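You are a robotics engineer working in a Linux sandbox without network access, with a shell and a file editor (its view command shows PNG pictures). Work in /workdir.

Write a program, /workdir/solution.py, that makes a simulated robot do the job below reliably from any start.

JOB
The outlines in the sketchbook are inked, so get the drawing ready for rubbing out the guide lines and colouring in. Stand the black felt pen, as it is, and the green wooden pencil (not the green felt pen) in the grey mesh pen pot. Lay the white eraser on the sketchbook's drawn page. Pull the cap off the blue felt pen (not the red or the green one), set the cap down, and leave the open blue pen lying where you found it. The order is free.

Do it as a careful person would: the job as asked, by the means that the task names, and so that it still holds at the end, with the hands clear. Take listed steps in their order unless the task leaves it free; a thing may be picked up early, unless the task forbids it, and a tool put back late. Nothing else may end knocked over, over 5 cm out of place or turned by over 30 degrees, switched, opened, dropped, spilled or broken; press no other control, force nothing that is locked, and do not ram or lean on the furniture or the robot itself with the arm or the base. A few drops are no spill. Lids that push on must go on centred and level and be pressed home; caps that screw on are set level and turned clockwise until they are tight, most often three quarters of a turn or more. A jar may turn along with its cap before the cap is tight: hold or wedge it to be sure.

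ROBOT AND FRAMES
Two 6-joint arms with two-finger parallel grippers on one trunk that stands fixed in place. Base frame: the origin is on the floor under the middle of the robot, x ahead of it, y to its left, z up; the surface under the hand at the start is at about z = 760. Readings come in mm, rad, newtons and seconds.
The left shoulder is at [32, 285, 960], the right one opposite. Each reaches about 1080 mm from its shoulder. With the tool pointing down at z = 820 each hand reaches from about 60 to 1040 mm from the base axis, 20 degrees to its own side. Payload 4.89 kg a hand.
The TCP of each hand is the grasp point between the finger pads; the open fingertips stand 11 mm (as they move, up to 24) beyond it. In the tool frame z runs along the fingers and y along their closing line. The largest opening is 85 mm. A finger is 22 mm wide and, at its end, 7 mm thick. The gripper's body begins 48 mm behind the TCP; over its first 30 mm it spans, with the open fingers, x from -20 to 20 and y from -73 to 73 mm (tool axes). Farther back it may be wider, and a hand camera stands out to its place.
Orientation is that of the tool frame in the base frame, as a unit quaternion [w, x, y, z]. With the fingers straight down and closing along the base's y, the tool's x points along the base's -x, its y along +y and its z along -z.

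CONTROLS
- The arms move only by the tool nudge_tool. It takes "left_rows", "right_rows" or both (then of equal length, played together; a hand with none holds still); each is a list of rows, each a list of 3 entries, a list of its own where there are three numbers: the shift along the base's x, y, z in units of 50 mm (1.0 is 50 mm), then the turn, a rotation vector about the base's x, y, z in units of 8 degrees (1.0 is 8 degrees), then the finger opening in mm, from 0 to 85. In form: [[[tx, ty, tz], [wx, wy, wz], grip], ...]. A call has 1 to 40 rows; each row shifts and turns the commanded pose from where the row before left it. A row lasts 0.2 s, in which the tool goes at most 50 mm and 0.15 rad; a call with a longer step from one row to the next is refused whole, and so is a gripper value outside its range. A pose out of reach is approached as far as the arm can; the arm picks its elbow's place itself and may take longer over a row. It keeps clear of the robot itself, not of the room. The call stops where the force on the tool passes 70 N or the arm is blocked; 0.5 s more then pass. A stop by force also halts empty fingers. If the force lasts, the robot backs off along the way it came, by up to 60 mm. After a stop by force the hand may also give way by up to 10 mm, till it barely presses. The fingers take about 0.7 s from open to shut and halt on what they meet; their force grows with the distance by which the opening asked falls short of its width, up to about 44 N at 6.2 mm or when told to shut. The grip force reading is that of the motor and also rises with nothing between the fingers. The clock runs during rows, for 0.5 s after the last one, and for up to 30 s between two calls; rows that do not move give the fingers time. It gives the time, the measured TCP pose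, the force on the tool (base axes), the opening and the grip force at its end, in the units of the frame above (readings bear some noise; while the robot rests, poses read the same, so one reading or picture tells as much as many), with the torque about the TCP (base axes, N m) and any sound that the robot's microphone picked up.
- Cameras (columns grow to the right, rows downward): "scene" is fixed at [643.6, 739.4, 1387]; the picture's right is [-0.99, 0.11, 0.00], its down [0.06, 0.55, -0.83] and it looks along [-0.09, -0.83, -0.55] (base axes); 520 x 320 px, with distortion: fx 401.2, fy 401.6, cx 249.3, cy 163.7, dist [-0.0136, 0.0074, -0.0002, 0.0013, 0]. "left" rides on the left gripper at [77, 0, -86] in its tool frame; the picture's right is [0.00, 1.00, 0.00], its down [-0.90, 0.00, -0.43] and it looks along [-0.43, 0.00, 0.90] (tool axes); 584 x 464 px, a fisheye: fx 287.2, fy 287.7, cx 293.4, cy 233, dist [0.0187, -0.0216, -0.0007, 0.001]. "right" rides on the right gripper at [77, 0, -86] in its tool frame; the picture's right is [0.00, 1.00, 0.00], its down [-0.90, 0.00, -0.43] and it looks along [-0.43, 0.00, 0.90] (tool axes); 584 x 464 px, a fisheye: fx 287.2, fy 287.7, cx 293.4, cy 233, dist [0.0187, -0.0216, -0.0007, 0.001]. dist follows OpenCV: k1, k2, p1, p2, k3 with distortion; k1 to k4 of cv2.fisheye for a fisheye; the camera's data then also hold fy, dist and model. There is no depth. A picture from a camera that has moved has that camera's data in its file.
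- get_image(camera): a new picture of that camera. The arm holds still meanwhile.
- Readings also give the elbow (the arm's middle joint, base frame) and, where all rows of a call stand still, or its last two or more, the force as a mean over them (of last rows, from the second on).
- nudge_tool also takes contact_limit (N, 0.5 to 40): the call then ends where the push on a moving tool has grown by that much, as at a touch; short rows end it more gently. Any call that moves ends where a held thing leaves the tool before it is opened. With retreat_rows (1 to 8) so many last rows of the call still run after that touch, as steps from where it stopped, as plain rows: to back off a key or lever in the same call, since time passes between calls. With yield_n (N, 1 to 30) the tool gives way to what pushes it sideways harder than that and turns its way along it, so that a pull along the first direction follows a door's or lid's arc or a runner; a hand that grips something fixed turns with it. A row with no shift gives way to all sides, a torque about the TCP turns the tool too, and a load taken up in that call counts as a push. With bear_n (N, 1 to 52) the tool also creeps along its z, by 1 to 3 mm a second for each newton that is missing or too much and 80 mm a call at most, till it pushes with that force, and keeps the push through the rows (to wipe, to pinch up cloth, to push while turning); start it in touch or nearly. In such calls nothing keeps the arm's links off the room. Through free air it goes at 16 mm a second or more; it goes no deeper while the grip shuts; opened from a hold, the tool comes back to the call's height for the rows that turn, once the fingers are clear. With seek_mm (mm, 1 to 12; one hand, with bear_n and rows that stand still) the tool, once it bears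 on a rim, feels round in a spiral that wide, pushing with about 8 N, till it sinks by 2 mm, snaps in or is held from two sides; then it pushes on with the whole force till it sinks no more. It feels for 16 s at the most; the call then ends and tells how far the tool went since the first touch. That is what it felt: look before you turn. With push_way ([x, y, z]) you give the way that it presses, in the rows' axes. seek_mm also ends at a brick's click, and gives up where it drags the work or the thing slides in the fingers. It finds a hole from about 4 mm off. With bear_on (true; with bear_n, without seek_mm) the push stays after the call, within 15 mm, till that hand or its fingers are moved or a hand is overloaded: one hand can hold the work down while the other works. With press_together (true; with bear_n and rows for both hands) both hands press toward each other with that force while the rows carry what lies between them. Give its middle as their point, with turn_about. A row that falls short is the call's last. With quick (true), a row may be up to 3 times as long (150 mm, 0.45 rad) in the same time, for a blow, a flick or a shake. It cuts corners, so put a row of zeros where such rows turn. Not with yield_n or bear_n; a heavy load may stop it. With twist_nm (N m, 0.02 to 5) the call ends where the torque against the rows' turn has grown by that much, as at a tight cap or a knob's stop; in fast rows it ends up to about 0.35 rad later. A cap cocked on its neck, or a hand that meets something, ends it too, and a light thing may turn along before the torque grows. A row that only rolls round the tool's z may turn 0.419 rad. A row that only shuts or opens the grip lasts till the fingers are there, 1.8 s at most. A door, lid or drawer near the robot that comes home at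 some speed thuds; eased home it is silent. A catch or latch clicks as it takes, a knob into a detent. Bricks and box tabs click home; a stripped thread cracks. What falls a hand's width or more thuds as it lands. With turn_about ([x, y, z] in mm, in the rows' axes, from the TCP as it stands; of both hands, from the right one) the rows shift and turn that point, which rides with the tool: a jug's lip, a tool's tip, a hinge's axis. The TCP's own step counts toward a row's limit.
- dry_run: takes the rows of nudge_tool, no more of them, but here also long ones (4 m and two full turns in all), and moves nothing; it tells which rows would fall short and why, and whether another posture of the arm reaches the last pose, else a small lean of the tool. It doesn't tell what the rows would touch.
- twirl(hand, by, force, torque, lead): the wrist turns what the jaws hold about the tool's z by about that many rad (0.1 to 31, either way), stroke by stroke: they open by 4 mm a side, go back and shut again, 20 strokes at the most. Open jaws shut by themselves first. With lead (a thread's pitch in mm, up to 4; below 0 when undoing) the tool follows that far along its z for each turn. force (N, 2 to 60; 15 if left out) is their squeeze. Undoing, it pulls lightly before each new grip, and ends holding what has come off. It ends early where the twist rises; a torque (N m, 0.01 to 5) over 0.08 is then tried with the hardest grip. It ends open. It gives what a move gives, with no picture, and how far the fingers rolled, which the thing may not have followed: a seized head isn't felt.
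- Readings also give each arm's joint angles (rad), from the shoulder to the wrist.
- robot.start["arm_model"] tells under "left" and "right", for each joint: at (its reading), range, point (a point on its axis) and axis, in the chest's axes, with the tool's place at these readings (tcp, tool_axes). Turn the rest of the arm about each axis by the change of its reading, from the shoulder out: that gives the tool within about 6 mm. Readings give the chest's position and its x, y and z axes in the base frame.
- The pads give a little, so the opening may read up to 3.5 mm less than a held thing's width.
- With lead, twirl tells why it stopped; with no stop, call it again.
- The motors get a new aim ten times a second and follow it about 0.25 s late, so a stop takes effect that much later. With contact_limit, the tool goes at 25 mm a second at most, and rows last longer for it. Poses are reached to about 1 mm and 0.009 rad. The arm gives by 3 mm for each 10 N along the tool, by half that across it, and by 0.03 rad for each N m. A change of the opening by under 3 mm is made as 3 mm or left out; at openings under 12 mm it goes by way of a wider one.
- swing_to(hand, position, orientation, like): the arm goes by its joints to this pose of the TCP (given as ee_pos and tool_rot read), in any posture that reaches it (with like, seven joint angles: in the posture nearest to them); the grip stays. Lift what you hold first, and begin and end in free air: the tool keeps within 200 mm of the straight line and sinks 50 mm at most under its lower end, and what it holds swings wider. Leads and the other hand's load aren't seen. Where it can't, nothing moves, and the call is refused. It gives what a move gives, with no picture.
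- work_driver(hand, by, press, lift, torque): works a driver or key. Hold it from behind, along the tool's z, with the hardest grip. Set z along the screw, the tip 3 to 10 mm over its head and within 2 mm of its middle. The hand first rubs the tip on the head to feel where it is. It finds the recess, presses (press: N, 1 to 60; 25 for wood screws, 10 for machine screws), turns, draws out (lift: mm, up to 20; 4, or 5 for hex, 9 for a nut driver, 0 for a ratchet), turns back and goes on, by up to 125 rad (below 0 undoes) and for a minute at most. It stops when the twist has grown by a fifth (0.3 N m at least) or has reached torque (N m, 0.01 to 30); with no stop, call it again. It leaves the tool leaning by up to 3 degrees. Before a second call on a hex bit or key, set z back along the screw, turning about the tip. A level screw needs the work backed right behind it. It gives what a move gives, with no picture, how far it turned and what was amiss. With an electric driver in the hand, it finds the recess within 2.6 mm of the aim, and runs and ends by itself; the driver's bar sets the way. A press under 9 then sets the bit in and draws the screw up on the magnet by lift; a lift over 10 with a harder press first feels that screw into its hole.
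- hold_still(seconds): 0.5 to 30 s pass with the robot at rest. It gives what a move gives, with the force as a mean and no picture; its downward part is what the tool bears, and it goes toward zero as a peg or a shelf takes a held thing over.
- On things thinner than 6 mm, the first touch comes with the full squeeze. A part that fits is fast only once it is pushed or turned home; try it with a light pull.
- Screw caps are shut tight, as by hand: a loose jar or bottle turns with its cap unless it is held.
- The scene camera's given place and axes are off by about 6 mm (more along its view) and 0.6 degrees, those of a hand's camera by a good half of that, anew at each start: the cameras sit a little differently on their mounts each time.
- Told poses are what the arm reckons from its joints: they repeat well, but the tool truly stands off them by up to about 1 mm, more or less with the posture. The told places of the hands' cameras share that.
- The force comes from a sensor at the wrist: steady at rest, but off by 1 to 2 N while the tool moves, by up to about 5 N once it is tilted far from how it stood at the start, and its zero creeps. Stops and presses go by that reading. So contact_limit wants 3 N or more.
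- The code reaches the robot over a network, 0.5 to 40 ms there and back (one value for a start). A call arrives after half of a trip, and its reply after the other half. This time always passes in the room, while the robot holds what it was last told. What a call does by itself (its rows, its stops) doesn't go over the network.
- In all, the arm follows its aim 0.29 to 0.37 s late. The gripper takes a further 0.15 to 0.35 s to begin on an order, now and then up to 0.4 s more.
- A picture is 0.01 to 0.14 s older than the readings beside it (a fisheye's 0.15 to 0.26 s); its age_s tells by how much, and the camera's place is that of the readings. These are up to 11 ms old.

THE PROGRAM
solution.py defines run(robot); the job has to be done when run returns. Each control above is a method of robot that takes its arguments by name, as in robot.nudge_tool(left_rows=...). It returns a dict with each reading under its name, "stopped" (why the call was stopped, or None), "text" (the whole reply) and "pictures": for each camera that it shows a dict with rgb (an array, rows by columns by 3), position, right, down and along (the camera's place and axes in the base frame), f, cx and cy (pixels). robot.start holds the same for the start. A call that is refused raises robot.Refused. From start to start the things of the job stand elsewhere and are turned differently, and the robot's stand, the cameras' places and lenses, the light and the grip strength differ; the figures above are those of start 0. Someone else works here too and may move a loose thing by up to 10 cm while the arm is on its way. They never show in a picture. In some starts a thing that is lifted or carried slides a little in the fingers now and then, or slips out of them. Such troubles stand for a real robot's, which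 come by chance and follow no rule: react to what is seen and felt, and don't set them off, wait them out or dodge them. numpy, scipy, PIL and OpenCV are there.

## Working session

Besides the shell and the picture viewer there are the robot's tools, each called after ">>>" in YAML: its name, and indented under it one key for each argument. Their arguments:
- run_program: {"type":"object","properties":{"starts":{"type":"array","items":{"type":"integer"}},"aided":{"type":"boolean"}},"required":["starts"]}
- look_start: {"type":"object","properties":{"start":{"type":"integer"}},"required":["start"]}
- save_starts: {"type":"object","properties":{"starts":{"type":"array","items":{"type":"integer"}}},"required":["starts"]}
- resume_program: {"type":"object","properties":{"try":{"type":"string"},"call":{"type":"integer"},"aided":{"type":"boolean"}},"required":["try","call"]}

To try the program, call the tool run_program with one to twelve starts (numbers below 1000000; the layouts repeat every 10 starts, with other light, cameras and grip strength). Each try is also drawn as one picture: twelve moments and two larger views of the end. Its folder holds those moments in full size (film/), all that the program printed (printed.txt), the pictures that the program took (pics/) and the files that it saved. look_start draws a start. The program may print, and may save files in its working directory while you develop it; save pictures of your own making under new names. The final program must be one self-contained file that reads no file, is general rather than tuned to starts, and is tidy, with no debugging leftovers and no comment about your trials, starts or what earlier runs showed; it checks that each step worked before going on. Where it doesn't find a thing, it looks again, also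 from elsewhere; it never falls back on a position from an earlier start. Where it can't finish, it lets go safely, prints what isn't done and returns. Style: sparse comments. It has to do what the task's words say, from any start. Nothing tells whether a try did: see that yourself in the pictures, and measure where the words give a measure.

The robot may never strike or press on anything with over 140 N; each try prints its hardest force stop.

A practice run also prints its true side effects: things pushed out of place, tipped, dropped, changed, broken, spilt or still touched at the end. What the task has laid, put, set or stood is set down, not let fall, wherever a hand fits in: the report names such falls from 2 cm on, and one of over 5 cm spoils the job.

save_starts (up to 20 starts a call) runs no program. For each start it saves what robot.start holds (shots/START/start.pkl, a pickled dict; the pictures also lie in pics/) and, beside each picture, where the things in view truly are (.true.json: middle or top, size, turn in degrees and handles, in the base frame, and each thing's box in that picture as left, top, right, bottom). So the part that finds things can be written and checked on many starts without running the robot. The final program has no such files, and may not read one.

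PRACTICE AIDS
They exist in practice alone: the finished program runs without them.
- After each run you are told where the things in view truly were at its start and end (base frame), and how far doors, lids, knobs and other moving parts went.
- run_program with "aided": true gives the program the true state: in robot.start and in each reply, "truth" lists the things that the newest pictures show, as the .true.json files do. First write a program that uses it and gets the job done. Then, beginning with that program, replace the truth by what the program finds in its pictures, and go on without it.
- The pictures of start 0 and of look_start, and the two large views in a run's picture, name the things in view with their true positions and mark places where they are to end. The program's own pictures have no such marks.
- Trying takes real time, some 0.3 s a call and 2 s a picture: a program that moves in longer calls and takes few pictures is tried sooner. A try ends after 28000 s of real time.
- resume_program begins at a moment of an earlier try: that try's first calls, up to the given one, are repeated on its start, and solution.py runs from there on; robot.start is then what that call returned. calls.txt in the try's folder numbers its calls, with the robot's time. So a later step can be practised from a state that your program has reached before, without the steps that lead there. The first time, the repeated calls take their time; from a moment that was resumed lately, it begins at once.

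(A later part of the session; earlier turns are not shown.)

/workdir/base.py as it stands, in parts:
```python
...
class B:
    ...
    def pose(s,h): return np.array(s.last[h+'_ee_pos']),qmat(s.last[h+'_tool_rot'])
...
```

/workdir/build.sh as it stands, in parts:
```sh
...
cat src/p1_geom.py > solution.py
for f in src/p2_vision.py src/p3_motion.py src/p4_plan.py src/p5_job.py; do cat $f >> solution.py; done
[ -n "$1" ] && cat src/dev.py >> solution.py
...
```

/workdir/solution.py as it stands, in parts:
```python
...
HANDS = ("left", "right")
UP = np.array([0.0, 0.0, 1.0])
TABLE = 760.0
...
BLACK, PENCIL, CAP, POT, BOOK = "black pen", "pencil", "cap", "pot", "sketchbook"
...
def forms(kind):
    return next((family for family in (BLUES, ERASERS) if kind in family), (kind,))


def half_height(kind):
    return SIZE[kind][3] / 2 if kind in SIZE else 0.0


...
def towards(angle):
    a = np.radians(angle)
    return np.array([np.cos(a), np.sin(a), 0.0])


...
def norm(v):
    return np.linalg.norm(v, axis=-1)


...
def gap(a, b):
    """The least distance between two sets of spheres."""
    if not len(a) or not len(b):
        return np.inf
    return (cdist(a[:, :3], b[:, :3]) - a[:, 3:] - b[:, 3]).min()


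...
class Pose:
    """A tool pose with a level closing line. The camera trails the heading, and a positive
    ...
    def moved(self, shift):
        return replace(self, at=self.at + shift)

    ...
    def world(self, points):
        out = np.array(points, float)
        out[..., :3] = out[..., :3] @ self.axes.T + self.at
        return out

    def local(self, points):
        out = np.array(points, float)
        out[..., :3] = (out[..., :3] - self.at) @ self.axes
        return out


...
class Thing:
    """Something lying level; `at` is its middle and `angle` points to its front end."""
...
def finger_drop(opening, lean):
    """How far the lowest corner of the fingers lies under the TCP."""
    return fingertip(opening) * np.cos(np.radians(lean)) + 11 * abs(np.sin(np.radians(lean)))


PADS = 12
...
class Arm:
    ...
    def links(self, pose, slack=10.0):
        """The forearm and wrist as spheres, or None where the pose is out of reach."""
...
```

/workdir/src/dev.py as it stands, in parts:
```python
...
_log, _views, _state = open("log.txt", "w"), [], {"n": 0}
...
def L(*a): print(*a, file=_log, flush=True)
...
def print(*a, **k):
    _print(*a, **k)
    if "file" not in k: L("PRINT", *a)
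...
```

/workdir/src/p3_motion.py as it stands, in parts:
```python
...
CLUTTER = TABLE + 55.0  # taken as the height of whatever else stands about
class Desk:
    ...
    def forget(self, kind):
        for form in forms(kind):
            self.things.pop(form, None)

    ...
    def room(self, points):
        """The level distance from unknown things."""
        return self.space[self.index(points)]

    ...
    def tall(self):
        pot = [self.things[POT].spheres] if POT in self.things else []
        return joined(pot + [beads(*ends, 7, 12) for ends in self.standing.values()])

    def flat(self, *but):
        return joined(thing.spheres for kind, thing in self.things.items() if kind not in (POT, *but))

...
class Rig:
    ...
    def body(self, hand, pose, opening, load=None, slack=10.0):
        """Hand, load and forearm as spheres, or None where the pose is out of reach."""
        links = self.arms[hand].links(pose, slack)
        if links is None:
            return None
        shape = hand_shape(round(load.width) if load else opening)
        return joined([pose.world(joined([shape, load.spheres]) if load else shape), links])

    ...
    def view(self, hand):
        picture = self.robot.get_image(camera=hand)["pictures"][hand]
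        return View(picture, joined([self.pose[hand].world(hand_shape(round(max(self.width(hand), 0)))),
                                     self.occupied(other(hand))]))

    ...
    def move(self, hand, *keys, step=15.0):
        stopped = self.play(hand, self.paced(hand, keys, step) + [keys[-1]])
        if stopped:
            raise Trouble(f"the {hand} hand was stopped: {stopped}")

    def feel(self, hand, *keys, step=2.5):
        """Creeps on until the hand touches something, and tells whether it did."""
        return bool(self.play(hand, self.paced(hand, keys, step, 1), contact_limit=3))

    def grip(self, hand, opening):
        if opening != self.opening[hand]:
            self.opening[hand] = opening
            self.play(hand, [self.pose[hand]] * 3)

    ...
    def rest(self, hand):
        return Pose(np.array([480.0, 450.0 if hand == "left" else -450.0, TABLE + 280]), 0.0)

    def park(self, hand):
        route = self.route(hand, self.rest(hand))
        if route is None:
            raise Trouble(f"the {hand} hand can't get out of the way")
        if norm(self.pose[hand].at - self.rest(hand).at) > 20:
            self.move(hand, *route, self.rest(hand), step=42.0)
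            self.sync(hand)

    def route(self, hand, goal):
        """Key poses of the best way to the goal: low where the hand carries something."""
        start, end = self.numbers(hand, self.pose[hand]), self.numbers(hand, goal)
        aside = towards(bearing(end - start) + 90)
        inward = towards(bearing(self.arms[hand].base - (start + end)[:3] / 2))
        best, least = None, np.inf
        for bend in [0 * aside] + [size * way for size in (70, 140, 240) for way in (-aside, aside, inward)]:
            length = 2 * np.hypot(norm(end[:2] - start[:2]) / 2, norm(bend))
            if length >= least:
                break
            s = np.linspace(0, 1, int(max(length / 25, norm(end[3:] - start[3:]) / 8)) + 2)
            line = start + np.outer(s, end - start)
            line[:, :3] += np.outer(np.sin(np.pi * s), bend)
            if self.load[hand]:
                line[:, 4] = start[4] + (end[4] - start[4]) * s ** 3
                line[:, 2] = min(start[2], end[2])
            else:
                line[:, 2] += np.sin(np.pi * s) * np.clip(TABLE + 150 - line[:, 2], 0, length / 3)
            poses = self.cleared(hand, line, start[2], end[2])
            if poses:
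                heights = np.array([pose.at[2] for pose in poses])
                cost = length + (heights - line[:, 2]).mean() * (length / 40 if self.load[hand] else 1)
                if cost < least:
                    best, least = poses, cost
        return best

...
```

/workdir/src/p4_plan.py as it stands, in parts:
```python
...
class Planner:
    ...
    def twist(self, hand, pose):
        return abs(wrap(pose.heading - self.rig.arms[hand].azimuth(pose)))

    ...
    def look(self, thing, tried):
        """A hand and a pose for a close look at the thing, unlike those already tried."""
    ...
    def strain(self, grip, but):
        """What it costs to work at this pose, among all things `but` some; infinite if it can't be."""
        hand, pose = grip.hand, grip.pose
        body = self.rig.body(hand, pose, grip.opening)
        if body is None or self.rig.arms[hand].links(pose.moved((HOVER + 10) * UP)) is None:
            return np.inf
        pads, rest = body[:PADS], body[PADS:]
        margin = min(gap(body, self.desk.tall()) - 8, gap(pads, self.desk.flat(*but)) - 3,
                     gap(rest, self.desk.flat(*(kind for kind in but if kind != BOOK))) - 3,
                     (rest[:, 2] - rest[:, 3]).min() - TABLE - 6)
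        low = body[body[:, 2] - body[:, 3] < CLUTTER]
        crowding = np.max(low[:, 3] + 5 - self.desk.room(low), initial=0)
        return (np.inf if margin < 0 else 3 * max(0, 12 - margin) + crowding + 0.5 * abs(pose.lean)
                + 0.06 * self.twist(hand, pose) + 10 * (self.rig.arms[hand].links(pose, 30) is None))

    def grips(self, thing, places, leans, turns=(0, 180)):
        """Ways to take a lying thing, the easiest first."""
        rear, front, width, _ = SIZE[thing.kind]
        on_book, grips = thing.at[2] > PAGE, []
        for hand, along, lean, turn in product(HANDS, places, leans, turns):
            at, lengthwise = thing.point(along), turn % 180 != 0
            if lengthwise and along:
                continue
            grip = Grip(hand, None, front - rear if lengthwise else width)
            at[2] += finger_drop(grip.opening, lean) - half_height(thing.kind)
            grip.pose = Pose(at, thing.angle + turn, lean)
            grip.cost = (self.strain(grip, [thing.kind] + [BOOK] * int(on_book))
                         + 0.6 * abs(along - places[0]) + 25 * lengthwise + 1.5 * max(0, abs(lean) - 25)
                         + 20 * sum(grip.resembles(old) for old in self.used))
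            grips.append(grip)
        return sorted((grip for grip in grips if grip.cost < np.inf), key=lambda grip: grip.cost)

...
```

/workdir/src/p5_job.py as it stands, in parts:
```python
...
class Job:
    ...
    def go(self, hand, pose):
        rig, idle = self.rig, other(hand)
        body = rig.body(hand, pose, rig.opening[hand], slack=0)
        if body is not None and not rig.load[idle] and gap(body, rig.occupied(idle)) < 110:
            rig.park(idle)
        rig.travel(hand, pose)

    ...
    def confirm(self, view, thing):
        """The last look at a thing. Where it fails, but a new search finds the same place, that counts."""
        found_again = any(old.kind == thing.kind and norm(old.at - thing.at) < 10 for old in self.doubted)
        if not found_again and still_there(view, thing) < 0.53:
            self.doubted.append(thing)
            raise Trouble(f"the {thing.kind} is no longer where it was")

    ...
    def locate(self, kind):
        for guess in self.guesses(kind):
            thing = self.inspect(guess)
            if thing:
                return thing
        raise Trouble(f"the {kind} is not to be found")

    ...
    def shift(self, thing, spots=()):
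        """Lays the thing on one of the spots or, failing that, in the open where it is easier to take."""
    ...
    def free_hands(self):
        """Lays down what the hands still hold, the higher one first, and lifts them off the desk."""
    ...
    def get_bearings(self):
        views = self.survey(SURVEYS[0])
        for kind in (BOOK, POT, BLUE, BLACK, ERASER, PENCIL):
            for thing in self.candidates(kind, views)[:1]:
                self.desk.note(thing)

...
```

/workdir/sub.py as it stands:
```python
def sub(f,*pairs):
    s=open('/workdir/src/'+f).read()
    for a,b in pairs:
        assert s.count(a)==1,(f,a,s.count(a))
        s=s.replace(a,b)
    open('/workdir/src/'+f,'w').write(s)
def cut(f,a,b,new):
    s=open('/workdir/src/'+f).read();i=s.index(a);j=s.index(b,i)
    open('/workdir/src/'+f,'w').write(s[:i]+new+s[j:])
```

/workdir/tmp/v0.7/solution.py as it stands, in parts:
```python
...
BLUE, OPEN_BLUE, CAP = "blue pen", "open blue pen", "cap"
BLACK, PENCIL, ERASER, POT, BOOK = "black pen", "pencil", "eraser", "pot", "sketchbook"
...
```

```bash
cd /workdir && export PYTHONPATH=$PYTHONPATH:/workdir && python3 - <<'E'
from sub import *
cut('p4_plan.py','        pads, rest = body[:PADS]','    def grips(','''        pads, rest, by_pot = body[:PADS], body[PADS:], gap(body, self.desk.tall())
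        margin = min(gap(pads, self.desk.flat(*but)) - 3, (rest[:, 2] - rest[:, 3]).min() - TABLE - 6,
                     gap(rest, self.desk.flat(*(kind for kind in but if kind != BOOK))) - 3)
        if margin < 0 or by_pot < 2:
            return np.inf
        low = body[body[:, 2] - body[:, 3] < CLUTTER]
        crowding = np.max(low[:, 3] + 5 - self.desk.room(low), initial=0) + 200 * (by_pot < 8)
        return (3 * max(0, 12 - margin, 20 - by_pot) + crowding + 0.5 * abs(pose.lean)
                + 0.06 * self.twist(hand, pose) + 10 * (self.rig.arms[hand].links(pose, 30) is None))

''')
sub('p3_motion.py',('(length / 40 if','(length / 15 if'))
sub('p5_job.py',('old.kind == thing.kind and','old.kind in forms(thing.kind) and'))
E
cat > src/roll2.py <<'E'


# ======== development: rolls the eraser over, then runs the job afresh
def _true(job):
    job.rig.view("right")
    t = next(x for x in _state["pic"]["truth"] if x["name"] == "eraser" and "centre" in x); L("TRUE", t)
    return t
def _roll(job, at, h0, h1):
    rig = job.rig
    p = Pose(np.array([*at[:2], TABLE + finger_drop(62, 22) + 1]), 0, 22)
    rig.grip("right", 85); job.go("right", p.moved(40 * UP)); rig.move("right", p, step=6); rig.grip("right", 0)
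    centre = p.local(np.array([*at[:2], TABLE + h0 / 2]))
    q = Pose(np.zeros(3), 0, -52); q = q.moved(np.array([*at[:2], TABLE + h1 / 2]) - q.world(centre))
    rig.move("right", p.moved(50 * UP)); rig.move("right", q.moved(60 * UP)); rig.move("right", q.moved(25 * UP)); rig.feel("right", q, step=2)
    rig.grip("right", 85); rig.move("right", rig.pose["right"].moved(60 * UP))
_run = Job.run
def _data(job):
    rig = job.rig; job.get_bearings(); e = job.locate(ERASER); pot = job.locate(POT)
    k = int(np.argmin(norm(np.array([(625, 204), (664, 430), (652, 204), (848, 423), (619, 275), (818, 474), (617, 471), (730, 505), (661, 543), (718, 476)]) - pot.at[:2])))
    place = job.desk.things[BLUE].at + (20, -190, 0)
    try:
        job.shift(e, [(0, Thing(ERASER, np.array([*place[:2], TABLE + 6]), a)) for a in (90, -90)]); job.desk.forget(ERASER)
        rig.park("left"); job.look("right", Pose(np.array([*place[:2], 900]), 0, 0))
        for h0, h1 in ((12, 22), (22, 12))[:1 + k % 2]:
            _roll(job, np.array(_true(job)["centre"]), h0, h1)
            job.look("right", Pose(np.array([*place[:2], 900]), 0, 0))
        print("rolled", _true(job)["tilt"])
        if k >= 4:
            e = job.locate(ERASER); print(e.kind); rng = np.random.default_rng(k)
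            for _ in range(2):
                spots = [(rng.uniform(0, 200), Thing(e.kind, pot.at + 64 * towards(b) + half_height(e.kind) * UP, b + 90 + 20)) for b in range(0, 360, 20)]
                spots = [s for s in spots if job.desk.room(s[1].spheres).min() > 10]
                job.shift(e, spots); e = job.locate(ERASER)
                if norm(e.at - pot.at) < 90: break
            print("laid", (e.at - pot.at).round(), round(e.angle))
    except Exception as t:
        print("setup:", t); job.free_hands()
    for h in HANDS: rig.park(h)
    rig.robot.start = {**rig.robot.start, **rig.reading}
    _run(Job(rig.robot))
Job.run = _data
E
./build.sh dev && cat src/roll2.py >> solution.py && python3 -m py_compile solution.py && python3 ptest.py 0 3 7 2>&1 | tail -16
```

```text
== 0 pot [625. 204.]
 cap ('r:[621,-93,785] h90 l25 w9 c26', [0.0, 0.0, 0.0], 'l:[621,19,785] h90 l-15 w13 c14') [0.4s]
  black pen l:[835,-74,801] h-47 l15 w9 c19 ('[596,-28,820] h-60 l15', 'r:[643,-111,807] h-60 l-40 w9 c0') -> [628,206,881] h30 l38 34 [2.2s]
  eraser ('r:[540,246,783] h102 l-15 w22 c29', '[905,-97,799] h129 l-15', array([13., 23.])) [0.7s]
  pencil r:[603,-400,785] h0 l-25 w7 c23 ('[620,-278,822] h-90 l-25', 'l:[620,-171,807] h90 l-40 w7 c0') -> [612,179,901] h-150 l30 76 [1.0s]
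== 3 pot [848. 423.]
 cap ('r:[671,-29,785] h90 l15 w9 c12', [0.0, 0.0, 0.0], 'l:[671,68,785] h-90 l15 w13 c12') [0.2s]
  black pen r:[896,-36,801] h-47 l25 w9 c17 ('[620,-22,821] h90 l25', 'l:[620,57,807] h90 l-40 w9 c0') -> [852,424,881] h15 l38 32 [2.3s]
  eraser ('r:[798,-84,783] h85 l15 w22 c19', '[962,-74,799] h29 l15', array([-9.,  8.])) [0.7s]
  pencil r:[653,-350,785] h0 l-25 w7 c22 ('[620,-278,822] h-90 l-25', 'l:[620,-171,807] h90 l-40 w7 c0') -> [823,410,901] h-120 l30 96 [1.0s]
== 7 pot [730. 505.]
 cap ('r:[721,21,785] h90 l15 w9 c12', [0.0, 0.0, 0.0], 'l:[721,118,785] h-90 l15 w13 c12') [0.2s]
  relay l:[949,11,801] h-47 l25 w9 c31 [651,-130,785] h-47 l25
  black pen r:[637,-115,785] h-47 l15 w9 c21 ('[666,-192,820] h60 l15', 'l:[713,-109,807] h60 l-40 w9 c0') -> [733,507,881] h30 l38 30 [3.6s]
  eraser ('r:[780,-40,784] h71 l25 w22 c16', '[985,-25,800] h29 l25', array([-20.,  32.])) [1.0s]
  pencil r:[703,-300,785] h0 l-25 w7 c22 ('[690,-278,822] h-90 l-25', 'l:[690,-171,807] h90 l-40 w7 c0') -> [724,478,901] h-135 l30 81 [1.1s]
```

>>> run_program:
  starts: [60,61,62,63,64,65,66,67,68,69]
  aided: true

```text
start 60: the program ran to its end; ended at 398 s after 163 calls; force stops 0; side effects: none; picture: runs/013_start60/film.png
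truly, at the start (base frame, mm): felt pen middle [868.0, -109.0, 781.0], turned -137.0 degrees; pen pot top [625.0, 204.0, 764.0], turned 10.0 degrees; drawing pencil middle [555.0, -400.0, 764.0], turned -90.0 degrees; eraser middle [546.0, 220.0, 766.0], turned -78.0 degrees; sketchbook middle [924.0, -126.0, 770.0], turned -111.0 degrees; felt pen middle [621.0, -49.0, 765.0], turned 0.0 degrees; pen pot middle [625.0, 204.0, 809.0], turned 10.0 degrees; pen cap middle [781.0, -232.0, 765.0], turned -43.0 degrees; paint jar lid middle [838.0, -302.0, 799.0], turned -73.0 degrees; red paint jar middle [838.0, -302.0, 781.0], turned -73.0 degrees; pen cap middle [621.0, 19.0, 765.0], turned 0.0 degrees; paint jar lid middle [871.0, -320.0, 799.0], turned -113.0 degrees; violet paint jar middle [871.0, -320.0, 781.0], turned -113.0 degrees; paint palette middle [863.0, 122.0, 764.0], turned -90.0 degrees; mobile phone middle [830.0, -467.0, 765.0], turned -127.0 degrees; paint jar lid middle [907.0, -336.0, 766.0], turned -70.0 degrees
truly, at the end (base frame, mm): felt pen middle [630.0, 212.0, 825.0], turned 4.0 degrees; pen pot top [625.0, 204.0, 764.0], turned 10.0 degrees; drawing pencil middle [644.0, 205.0, 837.0], turned -176.0 degrees; eraser middle [927.0, -119.0, 787.0], turned -171.0 degrees; sketchbook middle [924.0, -126.0, 770.0], turned -111.0 degrees; felt pen middle [627.0, -49.0, 764.0], turned 178.0 degrees; pen pot middle [625.0, 204.0, 809.0], turned 10.0 degrees; water spray trigger middle [740.0, -700.0, 940.0], turned to -0.0 degrees (shut 0.0, open 20.0); water spray middle [735.0, -730.0, 872.0], turned -100.0 degrees; mobile phone middle [830.0, -467.0, 765.0], turned -127.0 degrees
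truly, parts that move: lamp head turns from 0 (shut) to 75 (open) degrees: -0 at the start, -0 to -0 on the way, -0 at the end; painted page turns from 0 (shut) to 181 (open) degrees: -0 at the start, -0 to -0 on the way, -0 at the end; third page turns from 0 (shut) to 181 (open) degrees: -0 at the start, -0 to -0 on the way, -0 at the end; second page turns from 0 (shut) to 181 (open) degrees: -0 at the start, -0 to -0 on the way, -0 at the end; water spray trigger turns from 0 (shut) to 20 (open) degrees: -0 at the start, -0 to -0 on the way, -0 at the end
rolled 90
Done.

start 61: the program ran to its end; ended at 325 s after 136 calls; force stops 0; side effects: none; picture: runs/013_start61/film.png
truly, at the start (base frame, mm): felt pen middle [868.0, -109.0, 781.0], turned -137.0 degrees; pen pot top [664.0, 430.0, 764.0], turned 151.0 degrees; drawing pencil middle [555.0, -400.0, 764.0], turned -90.0 degrees; eraser middle [610.0, 284.0, 766.0], turned -134.0 degrees; sketchbook middle [924.0, -126.0, 770.0], turned -111.0 degrees; felt pen middle [621.0, -49.0, 765.0], turned 0.0 degrees; pen pot middle [664.0, 430.0, 809.0], turned 151.0 degrees; pen cap middle [621.0, 19.0, 765.0], turned 0.0 degrees; pen cap middle [781.0, -232.0, 765.0], turned -43.0 degrees; paint jar lid middle [838.0, -302.0, 799.0], turned -73.0 degrees; red paint jar middle [838.0, -302.0, 781.0], turned -73.0 degrees; paint jar lid middle [871.0, -320.0, 799.0], turned -113.0 degrees; violet paint jar middle [871.0, -320.0, 781.0], turned -113.0 degrees; painted page middle [922.0, -118.0, 776.0], turned to -0.0 degrees (shut 0.0, open 181.0); second page middle [922.0, -118.0, 776.0], turned to -0.0 degrees (shut 0.0, open 181.0); paint palette middle [863.0, 122.0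, 764.0], turned -90.0 degrees
truly, at the end (base frame, mm): felt pen middle [670.0, 439.0, 825.0], turned -6.0 degrees; pen pot top [664.0, 430.0, 764.0], turned 151.0 degrees; drawing pencil middle [681.0, 429.0, 836.0], turned -15.0 degrees; eraser middle [920.0, -118.0, 782.0], turned -171.0 degrees; sketchbook middle [924.0, -126.0, 770.0], turned -111.0 degrees; felt pen middle [621.0, -48.0, 765.0], turned 179.0 degrees; pen pot middle [664.0, 430.0, 809.0], turned 151.0 degrees; water spray trigger middle [740.0, -700.0, 940.0], turned to -0.0 degrees (shut 0.0, open 20.0); water spray middle [735.0, -730.0, 872.0], turned -100.0 degrees; mobile phone middle [830.0, -467.0, 765.0], turned -127.0 degrees
truly, parts that move: painted page turns from 0 (shut) to 181 (open) degrees: -0 at the start, -0 to -0 on the way, -0 at the end; second page turns from 0 (shut) to 181 (open) degrees: -0 at the start, -0 to -0 on the way, -0 at the end; lamp head turns from 0 (shut) to 75 (open) degrees: -0 at the start, -0 to -0 on the way, -0 at the end; third page turns from 0 (shut) to 181 (open) degrees: -0 at the start, -0 to -0 on the way, -0 at the end; water spray trigger turns from 0 (shut) to 20 (open) degrees: -0 at the start, -0 to -0 on the way, -0 at the end
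setup: the eraser is no longer where it was
Done.

start 62: the program ran to its end; ended at 386 s after 165 calls; force stops 0; side effects: none; picture: runs/013_start62/film.png
truly, at the start (base frame, mm): felt pen middle [918.0, -59.0, 781.0], turned -137.0 degrees; pen pot top [652.0, 204.0, 764.0], turned -172.0 degrees; drawing pencil middle [605.0, -350.0, 764.0], turned -90.0 degrees; eraser middle [745.0, 145.0, 766.0], turned 175.0 degrees; sketchbook middle [974.0, -76.0, 770.0], turned -111.0 degrees; felt pen middle [671.0, 1.0, 765.0], turned 0.0 degrees; pen pot middle [652.0, 204.0, 809.0], turned -172.0 degrees; pen cap middle [671.0, 69.0, 765.0], turned 0.0 degrees; pen cap middle [831.0, -182.0, 765.0], turned -43.0 degrees; paint jar lid middle [888.0, -252.0, 799.0], turned -73.0 degrees; red paint jar middle [888.0, -252.0, 781.0], turned -73.0 degrees; paint jar lid middle [921.0, -270.0, 799.0], turned -113.0 degrees; violet paint jar middle [921.0, -270.0, 781.0], turned -113.0 degrees; mobile phone middle [880.0, -417.0, 765.0], turned -127.0 degrees; paint jar lid middle [957.0, -286.0, 766.0], turned -70.0 degrees; white paint jar middle [985.0, -304.0, 781.0], turned 178.0 degrees
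truly, at the end (base frame, mm): felt pen middle [656.0, 212.0, 826.0], turned -9.0 degrees; pen pot top [652.0, 204.0, 764.0], turned -172.0 degrees; drawing pencil middle [670.0, 208.0, 837.0], turned 68.0 degrees; eraser middle [978.0, -67.0, 787.0], turned -151.0 degrees; sketchbook middle [974.0, -76.0, 770.0], turned -111.0 degrees; felt pen middle [674.0, 1.0, 765.0], turned 179.0 degrees; water spray trigger middle [790.0, -650.0, 940.0], turned to -0.0 degrees (shut 0.0, open 20.0); pen pot middle [652.0, 204.0, 809.0], turned -172.0 degrees; water spray middle [785.0, -680.0, 872.0], turned -100.0 degrees
truly, parts that move: water spray trigger turns from 0 (shut) to 20 (open) degrees: -0 at the start, -0 to -0 on the way, -0 at the end; lamp head turns from 0 (shut) to 75 (open) degrees: -0 at the start, -0 to -0 on the way, -0 at the end; painted page turns from 0 (shut) to 181 (open) degrees: -0 at the start, -0 to -0 on the way, -0 at the end; second page turns from 0 (shut) to 181 (open) degrees: -0 at the start, -0 to -0 on the way, -0 at the end; third page turns from 0 (shut) to 181 (open) degrees: -0 at the start, -0 to -0 on the way, -0 at the end
rolled 90
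Done.

start 63: the program ran to its end; ended at 378 s after 153 calls; force stops 0; side effects: none; picture: runs/013_start63/film.png
truly, at the start (base frame, mm): felt pen middle [918.0, -59.0, 781.0], turned -137.0 degrees; pen pot top [848.0, 423.0, 764.0], turned -161.0 degrees; drawing pencil middle [605.0, -350.0, 764.0], turned -90.0 degrees; eraser middle [799.0, -72.0, 766.0], turned -95.0 degrees; sketchbook middle [974.0, -76.0, 770.0], turned -111.0 degrees; felt pen middle [671.0, 1.0, 765.0], turned 0.0 degrees; pen pot middle [848.0, 423.0, 809.0], turned -161.0 degrees; pen cap middle [671.0, 69.0, 765.0], turned 0.0 degrees; paint palette middle [913.0, 172.0, 764.0], turned -90.0 degrees; pen cap middle [831.0, -182.0, 765.0], turned -43.0 degrees; paint jar lid middle [888.0, -252.0, 799.0], turned -73.0 degrees; red paint jar middle [888.0, -252.0, 781.0], turned -73.0 degrees; paint jar lid middle [921.0, -270.0, 799.0], turned -113.0 degrees; water spray trigger middle [790.0, -650.0, 940.0], turned to -0.0 degrees (shut 0.0, open 20.0)
truly, at the end (base frame, mm): felt pen middle [865.0, 430.0, 830.0], turned -6.0 degrees; pen pot top [848.0, 423.0, 764.0], turned -161.0 degrees; drawing pencil middle [841.0, 438.0, 836.0], turned 127.0 degrees; eraser middle [980.0, -68.0, 782.0], turned -152.0 degrees; sketchbook middle [974.0, -76.0, 770.0], turned -111.0 degrees; felt pen middle [672.0, 1.0, 765.0], turned 179.0 degrees; water spray trigger middle [790.0, -650.0, 940.0], turned to -0.0 degrees (shut 0.0, open 20.0); water spray middle [785.0, -680.0, 872.0], turned -100.0 degrees; pen pot middle [848.0, 423.0, 809.0], turned -161.0 degrees
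truly, parts that move: water spray trigger turns from 0 (shut) to 20 (open) degrees: -0 at the start, -0 to -0 on the way, -0 at the end; painted page turns from 0 (shut) to 181 (open) degrees: -0 at the start, -0 to -0 on the way, -0 at the end; second page turns from 0 (shut) to 181 (open) degrees: -0 at the start, -0 to -0 on the way, -0 at the end; third page turns from 0 (shut) to 181 (open) degrees: -0 at the start, -0 to -0 on the way, -0 at the end; lamp head turns from 0 (shut) to 75 (open) degrees: -0 at the start, -0 to -0 on the way, -0 at the end
setup: the right hand was stopped: stopped in row 4 (right hand): the held thing left the tool; the commanded pose is now the measured one
Done.

start 64: the program ran to its end; ended at 350 s after 144 calls; force stops 0; side effects: none; picture: runs/013_start64/film.png
truly, at the start (base frame, mm): felt pen middle [918.0, -9.0, 781.0], turned -137.0 degrees; pen pot top [619.0, 275.0, 764.0], turned -84.0 degrees; drawing pencil middle [605.0, -300.0, 764.0], turned -90.0 degrees; eraser middle [763.0, 264.0, 766.0], turned -81.0 degrees; sketchbook middle [974.0, -26.0, 770.0], turned -111.0 degrees; felt pen middle [671.0, 51.0, 765.0], turned 0.0 degrees; pen pot middle [619.0, 275.0, 809.0], turned -84.0 degrees; pen cap middle [671.0, 119.0, 765.0], turned 0.0 degrees; paint jar lid middle [888.0, -202.0, 799.0], turned -73.0 degrees; pen cap middle [831.0, -132.0, 765.0], turned -43.0 degrees; water spray trigger middle [790.0, -600.0, 940.0], turned to -0.0 degrees (shut 0.0, open 20.0); red paint jar middle [888.0, -202.0, 781.0], turned -73.0 degrees; paint jar lid middle [921.0, -220.0, 799.0], turned -113.0 degrees; mobile phone middle [880.0, -367.0, 765.0], turned -127.0 degrees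; violet paint jar middle [921.0, -220.0, 781.0], turned -113.0 degrees
truly, at the end (base frame, mm): felt pen middle [626.0, 280.0, 825.0], turned 17.0 degrees; pen pot top [619.0, 275.0, 764.0], turned -84.0 degrees; drawing pencil middle [641.0, 277.0, 839.0], turned 112.0 degrees; eraser middle [978.0, -16.0, 782.0], turned -152.0 degrees; sketchbook middle [974.0, -26.0, 770.0], turned -111.0 degrees; felt pen middle [676.0, 51.0, 764.0], turned 179.0 degrees; pen pot middle [619.0, 275.0, 809.0], turned -84.0 degrees; water spray trigger middle [790.0, -600.0, 940.0], turned to -0.0 degrees (shut 0.0, open 20.0); water spray middle [785.0, -630.0, 872.0], turned -100.0 degrees; pen cap middle [629.0, 133.0, 765.0], turned -47.0 degrees
truly, parts that move: water spray trigger turns from 0 (shut) to 20 (open) degrees: -0 at the start, -0 to -0 on the way, -0 at the end; painted page turns from 0 (shut) to 181 (open) degrees: -0 at the start, -0 to -0 on the way, -0 at the end; second page turns from 0 (shut) to 181 (open) degrees: -0 at the start, -0 to -0 on the way, -0 at the end; third page turns from 0 (shut) to 181 (open) degrees: -0 at the start, -0 to -0 on the way, -0 at the end; lamp head turns from 0 (shut) to 75 (open) degrees: -0 at the start, -0 to -0 on the way, -0 at the end
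setup: the eraser is no longer where it was
Done.

start 65: the program ran to its end; ended at 90 s after 38 calls; force stops 0; side effects: none; picture: runs/013_start65/film.png
truly, at the start (base frame, mm): felt pen middle [918.0, -9.0, 781.0], turned -137.0 degrees; pen pot top [818.0, 474.0, 764.0], turned 62.0 degrees; drawing pencil middle [605.0, -300.0, 764.0], turned -90.0 degrees; eraser middle [671.0, 195.0, 766.0], turned 37.0 degrees; sketchbook middle [974.0, -26.0, 770.0], turned -111.0 degrees; felt pen middle [671.0, 51.0, 765.0], turned 0.0 degrees; pen pot middle [818.0, 474.0, 809.0], turned 62.0 degrees; pen cap middle [671.0, 119.0, 765.0], turned 0.0 degrees; paint jar lid middle [888.0, -202.0, 799.0], turned -73.0 degrees; paint palette middle [913.0, 222.0, 764.0], turned -90.0 degrees; pen cap middle [831.0, -132.0, 765.0], turned -43.0 degrees; water spray trigger middle [790.0, -600.0, 940.0], turned to -0.0 degrees (shut 0.0, open 20.0); red paint jar middle [888.0, -202.0, 781.0], turned -73.0 degrees; paint jar lid middle [921.0, -220.0, 799.0], turned -113.0 degrees; mobile phone middle [880.0, -367.0, 765.0], turned -127.0 degrees; violet paint jar middle [921.0, -220.0, 781.0], turned -113.0 degrees
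truly, at the end (base frame, mm): felt pen middle [918.0, -9.0, 781.0], turned -137.0 degrees; pen pot top [818.0, 474.0, 764.0], turned 62.0 degrees; drawing pencil middle [605.0, -300.0, 764.0], turned -90.0 degrees; eraser middle [693.0, -142.0, 771.0], turned 90.0 degrees; sketchbook middle [974.0, -26.0, 770.0], turned -111.0 degrees; felt pen middle [671.0, 51.0, 765.0], turned 0.0 degrees; pen cap middle [831.0, -132.0, 765.0], turned -43.0 degrees; paint jar lid middle [888.0, -202.0, 799.0], turned -73.0 degrees; red paint jar middle [888.0, -202.0, 781.0], turned -73.0 degrees; paint jar lid middle [921.0, -220.0, 799.0], turned -113.0 degrees; violet paint jar middle [921.0, -220.0, 781.0], turned -113.0 degrees; pen cap middle [671.0, 119.0, 765.0], turned 0.0 degrees; paint jar lid middle [957.0, -236.0, 766.0], turned -70.0 degrees; mobile phone middle [880.0, -367.0, 765.0], turned -127.0 degrees; painted page middle [972.0, -18.0, 776.0], turned to -0.0 degrees (shut 0.0, open 181.0); second page middle [972.0, -18.0, 776.0], turned to -0.0 degrees (shut 0.0, open 181.0)
truly, parts that move: water spray trigger turns from 0 (shut) to 20 (open) degrees: -0 at the start, -0 to -0 on the way, -0 at the end; painted page turns from 0 (shut) to 181 (open) degrees: -0 at the start, -0 to -0 on the way, -0 at the end; second page turns from 0 (shut) to 181 (open) degrees: -0 at the start, -0 to -0 on the way, -0 at the end; third page turns from 0 (shut) to 181 (open) degrees: -0 at the start, -0 to -0 on the way, -0 at the end
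setup: the right hand finds no way
Traceback (most recent call last):
  File "solution.py", line 1505, in run
    Job(_Robot(robot)).run()
    ~~~~~~~~~~~~~~~~~~~~~~^^
  File "solution.py", line 1547, in _data
    for h in HANDS: rig.park(h)
                    ~~~~~~~~^^^
  File "solution.py", line 746, in park
    raise Trouble(f"the {hand} hand can't get out of the way")
<run_path>.Trouble: the right hand can't get out of the way

start 66: the program ran to its end; ended at 436 s after 185 calls; force stops 0; side effects: none; picture: runs/013_start66/film.png
truly, at the start (base frame, mm): felt pen middle [868.0, -59.0, 781.0], turned -137.0 degrees; pen pot top [617.0, 471.0, 764.0], turned -17.0 degrees; drawing pencil middle [555.0, -350.0, 764.0], turned -90.0 degrees; eraser middle [561.0, 215.0, 766.0], turned 163.0 degrees; sketchbook middle [924.0, -76.0, 770.0], turned -111.0 degrees; felt pen middle [621.0, 1.0, 765.0], turned 0.0 degrees; pen pot middle [617.0, 471.0, 809.0], turned -17.0 degrees; pen cap middle [621.0, 69.0, 765.0], turned 0.0 degrees; paint palette middle [863.0, 172.0, 764.0], turned -90.0 degrees; pen cap middle [781.0, -182.0, 765.0], turned -43.0 degrees; paint jar lid middle [838.0, -252.0, 799.0], turned -73.0 degrees; red paint jar middle [838.0, -252.0, 781.0], turned -73.0 degrees; paint jar lid middle [871.0, -270.0, 799.0], turned -113.0 degrees; violet paint jar middle [871.0, -270.0, 781.0], turned -113.0 degrees; mobile phone middle [830.0, -417.0, 765.0], turned -127.0 degrees; paint jar lid middle [967.0, 81.0, 799.0], turned -82.0 degrees
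truly, at the end (base frame, mm): felt pen middle [623.0, 477.0, 825.0], turned -1.0 degrees; pen pot top [617.0, 471.0, 764.0], turned -17.0 degrees; drawing pencil middle [635.0, 475.0, 837.0], turned 11.0 degrees; eraser middle [927.0, -66.0, 787.0], turned 109.0 degrees; sketchbook middle [924.0, -76.0, 770.0], turned -111.0 degrees; felt pen middle [619.0, 2.0, 764.0], turned -1.0 degrees; pen pot middle [617.0, 471.0, 809.0], turned -17.0 degrees; water spray trigger middle [740.0, -650.0, 940.0], turned to -0.0 degrees (shut 0.0, open 20.0); water spray middle [735.0, -680.0, 872.0], turned -100.0 degrees; mobile phone middle [830.0, -417.0, 765.0], turned -127.0 degrees
truly, parts that move: water spray trigger turns from 0 (shut) to 20 (open) degrees: -0 at the start, -0 to -0 on the way, -0 at the end; painted page turns from 0 (shut) to 181 (open) degrees: -0 at the start, -0 to -0 on the way, -0 at the end; second page turns from 0 (shut) to 181 (open) degrees: -0 at the start, -0 to -0 on the way, -0 at the end; third page turns from 0 (shut) to 181 (open) degrees: -0 at the start, -0 to -0 on the way, -0 at the end; lamp head turns from 0 (shut) to 75 (open) degrees: -0 at the start, -0 to -0 on the way, -0 at the end
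rolled 90
eraser on its edge
laid [-36. -58.  11.] 170
Done.

start 67: the program ran to its end; ended at 366 s after 153 calls; force stops 0; side effects: none; picture: runs/013_start67/film.png
truly, at the start (base frame, mm): felt pen middle [968.0, -9.0, 781.0], turned -137.0 degrees; pen pot top [730.0, 505.0, 764.0], turned 140.0 degrees; drawing pencil middle [655.0, -300.0, 764.0], turned -90.0 degrees; eraser middle [780.0, -40.0, 766.0], turned 71.0 degrees; sketchbook middle [1024.0, -26.0, 770.0], turned -111.0 degrees; felt pen middle [721.0, 51.0, 765.0], turned 0.0 degrees; pen cap middle [721.0, 119.0, 765.0], turned 0.0 degrees; pen cap middle [881.0, -132.0, 765.0], turned -43.0 degrees; paint jar lid middle [938.0, -202.0, 799.0], turned -73.0 degrees; mobile phone middle [930.0, -367.0, 765.0], turned -127.0 degrees; red paint jar middle [938.0, -202.0, 781.0], turned -73.0 degrees; paint jar lid middle [971.0, -220.0, 799.0], turned -113.0 degrees; pen pot middle [730.0, 505.0, 809.0], turned 140.0 degrees; violet paint jar middle [971.0, -220.0, 781.0], turned -113.0 degrees
truly, at the end (base frame, mm): felt pen middle [739.0, 506.0, 826.0], turned -21.0 degrees; pen pot top [730.0, 505.0, 764.0], turned 140.0 degrees; drawing pencil middle [742.0, 519.0, 837.0], turned 63.0 degrees; eraser middle [1009.0, -8.0, 782.0], turned 28.0 degrees; sketchbook middle [1024.0, -26.0, 770.0], turned -111.0 degrees; felt pen middle [720.0, 52.0, 764.0], turned 179.0 degrees; pen pot middle [730.0, 505.0, 809.0], turned 140.0 degrees; water spray trigger middle [840.0, -600.0, 940.0], turned to -0.0 degrees (shut 0.0, open 20.0); water spray middle [835.0, -630.0, 872.0], turned -100.0 degrees
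truly, parts that move: water spray trigger turns from 0 (shut) to 20 (open) degrees: -0 at the start, -0 to -0 on the way, -0 at the end; painted page turns from 0 (shut) to 181 (open) degrees: -0 at the start, -0 to -0 on the way, -0 at the end; second page turns from 0 (shut) to 181 (open) degrees: -0 at the start, -0 to -0 on the way, -0 at the end; third page turns from 0 (shut) to 181 (open) degrees: -0 at the start, -0 to -0 on the way, -0 at the end
setup: the eraser is no longer where it was
Done.

start 68: the program ran to its end; ended at 453 s after 186 calls; force stops 0; side effects: none; picture: runs/013_start68/film.png
truly, at the start (base frame, mm): felt pen middle [918.0, -59.0, 781.0], turned -137.0 degrees; pen pot top [661.0, 543.0, 764.0], turned -11.0 degrees; drawing pencil middle [605.0, -350.0, 764.0], turned -90.0 degrees; eraser middle [596.0, 99.0, 766.0], turned -39.0 degrees; sketchbook middle [974.0, -76.0, 770.0], turned -111.0 degrees; felt pen middle [671.0, 1.0, 765.0], turned 0.0 degrees; pen pot middle [661.0, 543.0, 809.0], turned -11.0 degrees; pen cap middle [671.0, 69.0, 765.0], turned 0.0 degrees; pen cap middle [831.0, -182.0, 765.0], turned -43.0 degrees; paint palette middle [913.0, 172.0, 764.0], turned -90.0 degrees; paint jar lid middle [888.0, -252.0, 799.0], turned -73.0 degrees; red paint jar middle [888.0, -252.0, 781.0], turned -73.0 degrees; ruler middle [930.0, 595.0, 761.0], turned -2.0 degrees; pen cap middle [1027.0, 382.0, 765.0], turned 172.0 degrees; paint jar lid middle [921.0, -270.0, 799.0], turned -113.0 degrees
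truly, at the end (base frame, mm): felt pen middle [671.0, 543.0, 825.0], turned 47.0 degrees; pen pot top [661.0, 543.0, 764.0], turned -11.0 degrees; drawing pencil middle [673.0, 558.0, 837.0], turned 125.0 degrees; eraser middle [966.0, -64.0, 782.0], turned -11.0 degrees; sketchbook middle [974.0, -76.0, 770.0], turned -111.0 degrees; felt pen middle [672.0, 1.0, 764.0], turned 179.0 degrees; pen pot middle [661.0, 543.0, 809.0], turned -11.0 degrees; water spray trigger middle [790.0, -650.0, 940.0], turned to -0.0 degrees (shut 0.0, open 20.0); water spray middle [785.0, -680.0, 872.0], turned -100.0 degrees
truly, parts that move: water spray trigger turns from 0 (shut) to 20 (open) degrees: -0 at the start, -0 to -0 on the way, -0 at the end; painted page turns from 0 (shut) to 181 (open) degrees: -0 at the start, -0 to -0 on the way, -0 at the end; second page turns from 0 (shut) to 181 (open) degrees: -0 at the start, -0 to -0 on the way, -0 at the end; third page turns from 0 (shut) to 181 (open) degrees: -0 at the start, -0 to -0 on the way, -0 at the end; lamp head turns from 0 (shut) to 75 (open) degrees: -0 at the start, -0 to -0 on the way, -0 at the end; phone volume key slides from 0 (shut) to 1 (open) mm: -0 at the start, -0 to -0 on the way, -0 at the end
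rolled 0
eraser
laid [-16. -65.   6.] 10
Done.

start 69: the program ran to its end; ended at 484 s after 199 calls; force stops 0; side effects: none; picture: runs/013_start69/film.png
truly, at the start (base frame, mm): felt pen middle [918.0, -109.0, 781.0], turned -137.0 degrees; pen pot top [718.0, 476.0, 764.0], turned 104.0 degrees; drawing pencil middle [605.0, -400.0, 764.0], turned -90.0 degrees; eraser middle [750.0, -139.0, 766.0], turned -26.0 degrees; sketchbook middle [974.0, -126.0, 770.0], turned -111.0 degrees; felt pen middle [671.0, -49.0, 765.0], turned 0.0 degrees; pen cap middle [671.0, 19.0, 765.0], turned 0.0 degrees; pen cap middle [831.0, -232.0, 765.0], turned -43.0 degrees; paint jar lid middle [888.0, -302.0, 799.0], turned -73.0 degrees; red paint jar middle [888.0, -302.0, 781.0], turned -73.0 degrees; paint jar lid middle [921.0, -320.0, 799.0], turned -113.0 degrees; paint palette middle [913.0, 122.0, 764.0], turned -90.0 degrees; pen pot middle [718.0, 476.0, 809.0], turned 104.0 degrees; violet paint jar middle [921.0, -320.0, 781.0], turned -113.0 degrees; mobile phone middle [880.0, -467.0, 765.0], turned -127.0 degrees; paint jar lid middle [957.0, -336.0, 766.0], turned -70.0 degrees
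truly, at the end (base frame, mm): felt pen middle [727.0, 476.0, 825.0], turned 4.0 degrees; pen pot top [718.0, 476.0, 764.0], turned 104.0 degrees; drawing pencil middle [731.0, 490.0, 837.0], turned 65.0 degrees; eraser middle [943.0, -107.0, 787.0], turned -31.0 degrees; sketchbook middle [974.0, -126.0, 770.0], turned -111.0 degrees; felt pen middle [672.0, -48.0, 764.0], turned 178.0 degrees; pen pot middle [718.0, 476.0, 809.0], turned 104.0 degrees; water spray trigger middle [790.0, -700.0, 940.0], turned to -0.0 degrees (shut 0.0, open 20.0)
truly, parts that move: water spray trigger turns from 0 (shut) to 20 (open) degrees: -0 at the start, -0 to -0 on the way, -0 at the end; painted page turns from 0 (shut) to 181 (open) degrees: -0 at the start, -0 to -0 on the way, -0 at the end; second page turns from 0 (shut) to 181 (open) degrees: -0 at the start, -0 to -0 on the way, -0 at the end; third page turns from 0 (shut) to 181 (open) degrees: -0 at the start, -0 to -0 on the way, -0 at the end; lamp head turns from 0 (shut) to 75 (open) degrees: -0 at the start, -0 to -0 on the way, -0 at the end; phone volume key slides from 0 (shut) to 1 (open) mm: -0 at the start, -0 to -0 on the way, -0 at the end
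rolled 90
eraser on its edge
laid [-34. -56.  11.] 171
Done.
```

```bash
cd /workdir; tail -22 runs/013_start65/log.txt | cut -c1-200; grep -h "PRINT\|there era\|there upt" runs/013_start6[0269]/log.txt | cut -c1-100 | tr '\n' ';'; grep -h "^cpu" runs/013*/log.txt | tr '\n' ' '
```

```text
#30 t71 r play<move<travel<go n7 at[690.1,-142.6,821.6] F[-0.6,0.0,-0.3] w85.2/85.2  
#31 t73 r play<move n10 at[689.5,-141.7,781.6] F[-0.4,0.5,-0.3] w85.2/85.2  
#32 t75 r play<grip n3 at[689.3,-141.7,781.8] F[-0.4,0.4,-0.3] w85.2/62.0  
#33 t77 r play<move n7 at[689.8,-142.4,831.6] F[-0.6,0.4,-1.0] w85.2/62.0  
#34 t81 r play<move n18 at[704.1,-141.5,836.5] F[-2.4,-1.7,0.4] w85.2/62.0  
#35 t83 r play<move n6 at[705.0,-142.1,800.7] F[-2.1,-2.0,0.2] w85.2/62.0  
#36 t86 r play<feel n13 at[704.7,-141.9,780.7] F[-1.6,-1.8,0.5] w85.2/62.0 stopped in row 13 (right hand): the force on the tool changed by as much as was asked; the commanded pose now  
#37 t88 r play<grip n3 at[704.7,-141.9,780.7] F[-1.5,-2.0,0.5] w85.2/85.2  
#38 t90 r play<move n8 at[705.2,-141.8,840.3] F[-2.3,-2.2,0.0] w85.2/85.2  
PRINT setup: the right hand finds no way
PRINT Traceback (most recent call last):
  File "solution.py", line 1505, in run
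    Job(_Robot(robot)).run()
    ~~~~~~~~~~~~~~~~~~~~~~^^
  File "solution.py", line 1547, in _data
    for h in HANDS: rig.park(h)
                    ~~~~~~~~^^^
  File "solution.py", line 746, in park
    raise Trouble(f"the {hand} hand can't get out of the way")
<run_path>.Trouble: the right hand can't get out of the way

cpu 18.954460749
     there eraser 0.92;PRINT rolled 90;     there eraser on its edge 0.62;PRINT Done.;     there eraser 0.82;PRINT rolled 90;     there eraser on its edge 0.68;PRINT Done.;     there eraser 0.89;PRINT rolled 90;PRINT eraser on its edge;     there eraser on its edge 0.92;PRINT laid [-36. -58.  11.] 170;     there eraser on its edge 0.69;PRINT Done.;     there eraser 0.72;PRINT rolled 90;PRINT eraser on its edge;     there eraser on its edge 0.85;PRINT laid [-34. -56.  11.] 171;     there eraser on its edge 0.69;PRINT Done.;cpu 63.154136551 cpu 53.778306801999996 cpu 60.228931883 cpu 53.948940961 cpu 57.366150252 cpu 18.954460749 cpu 70.773372866 cpu 56.964666652 cpu 69.04746912 cpu 74.53462285900001 
```

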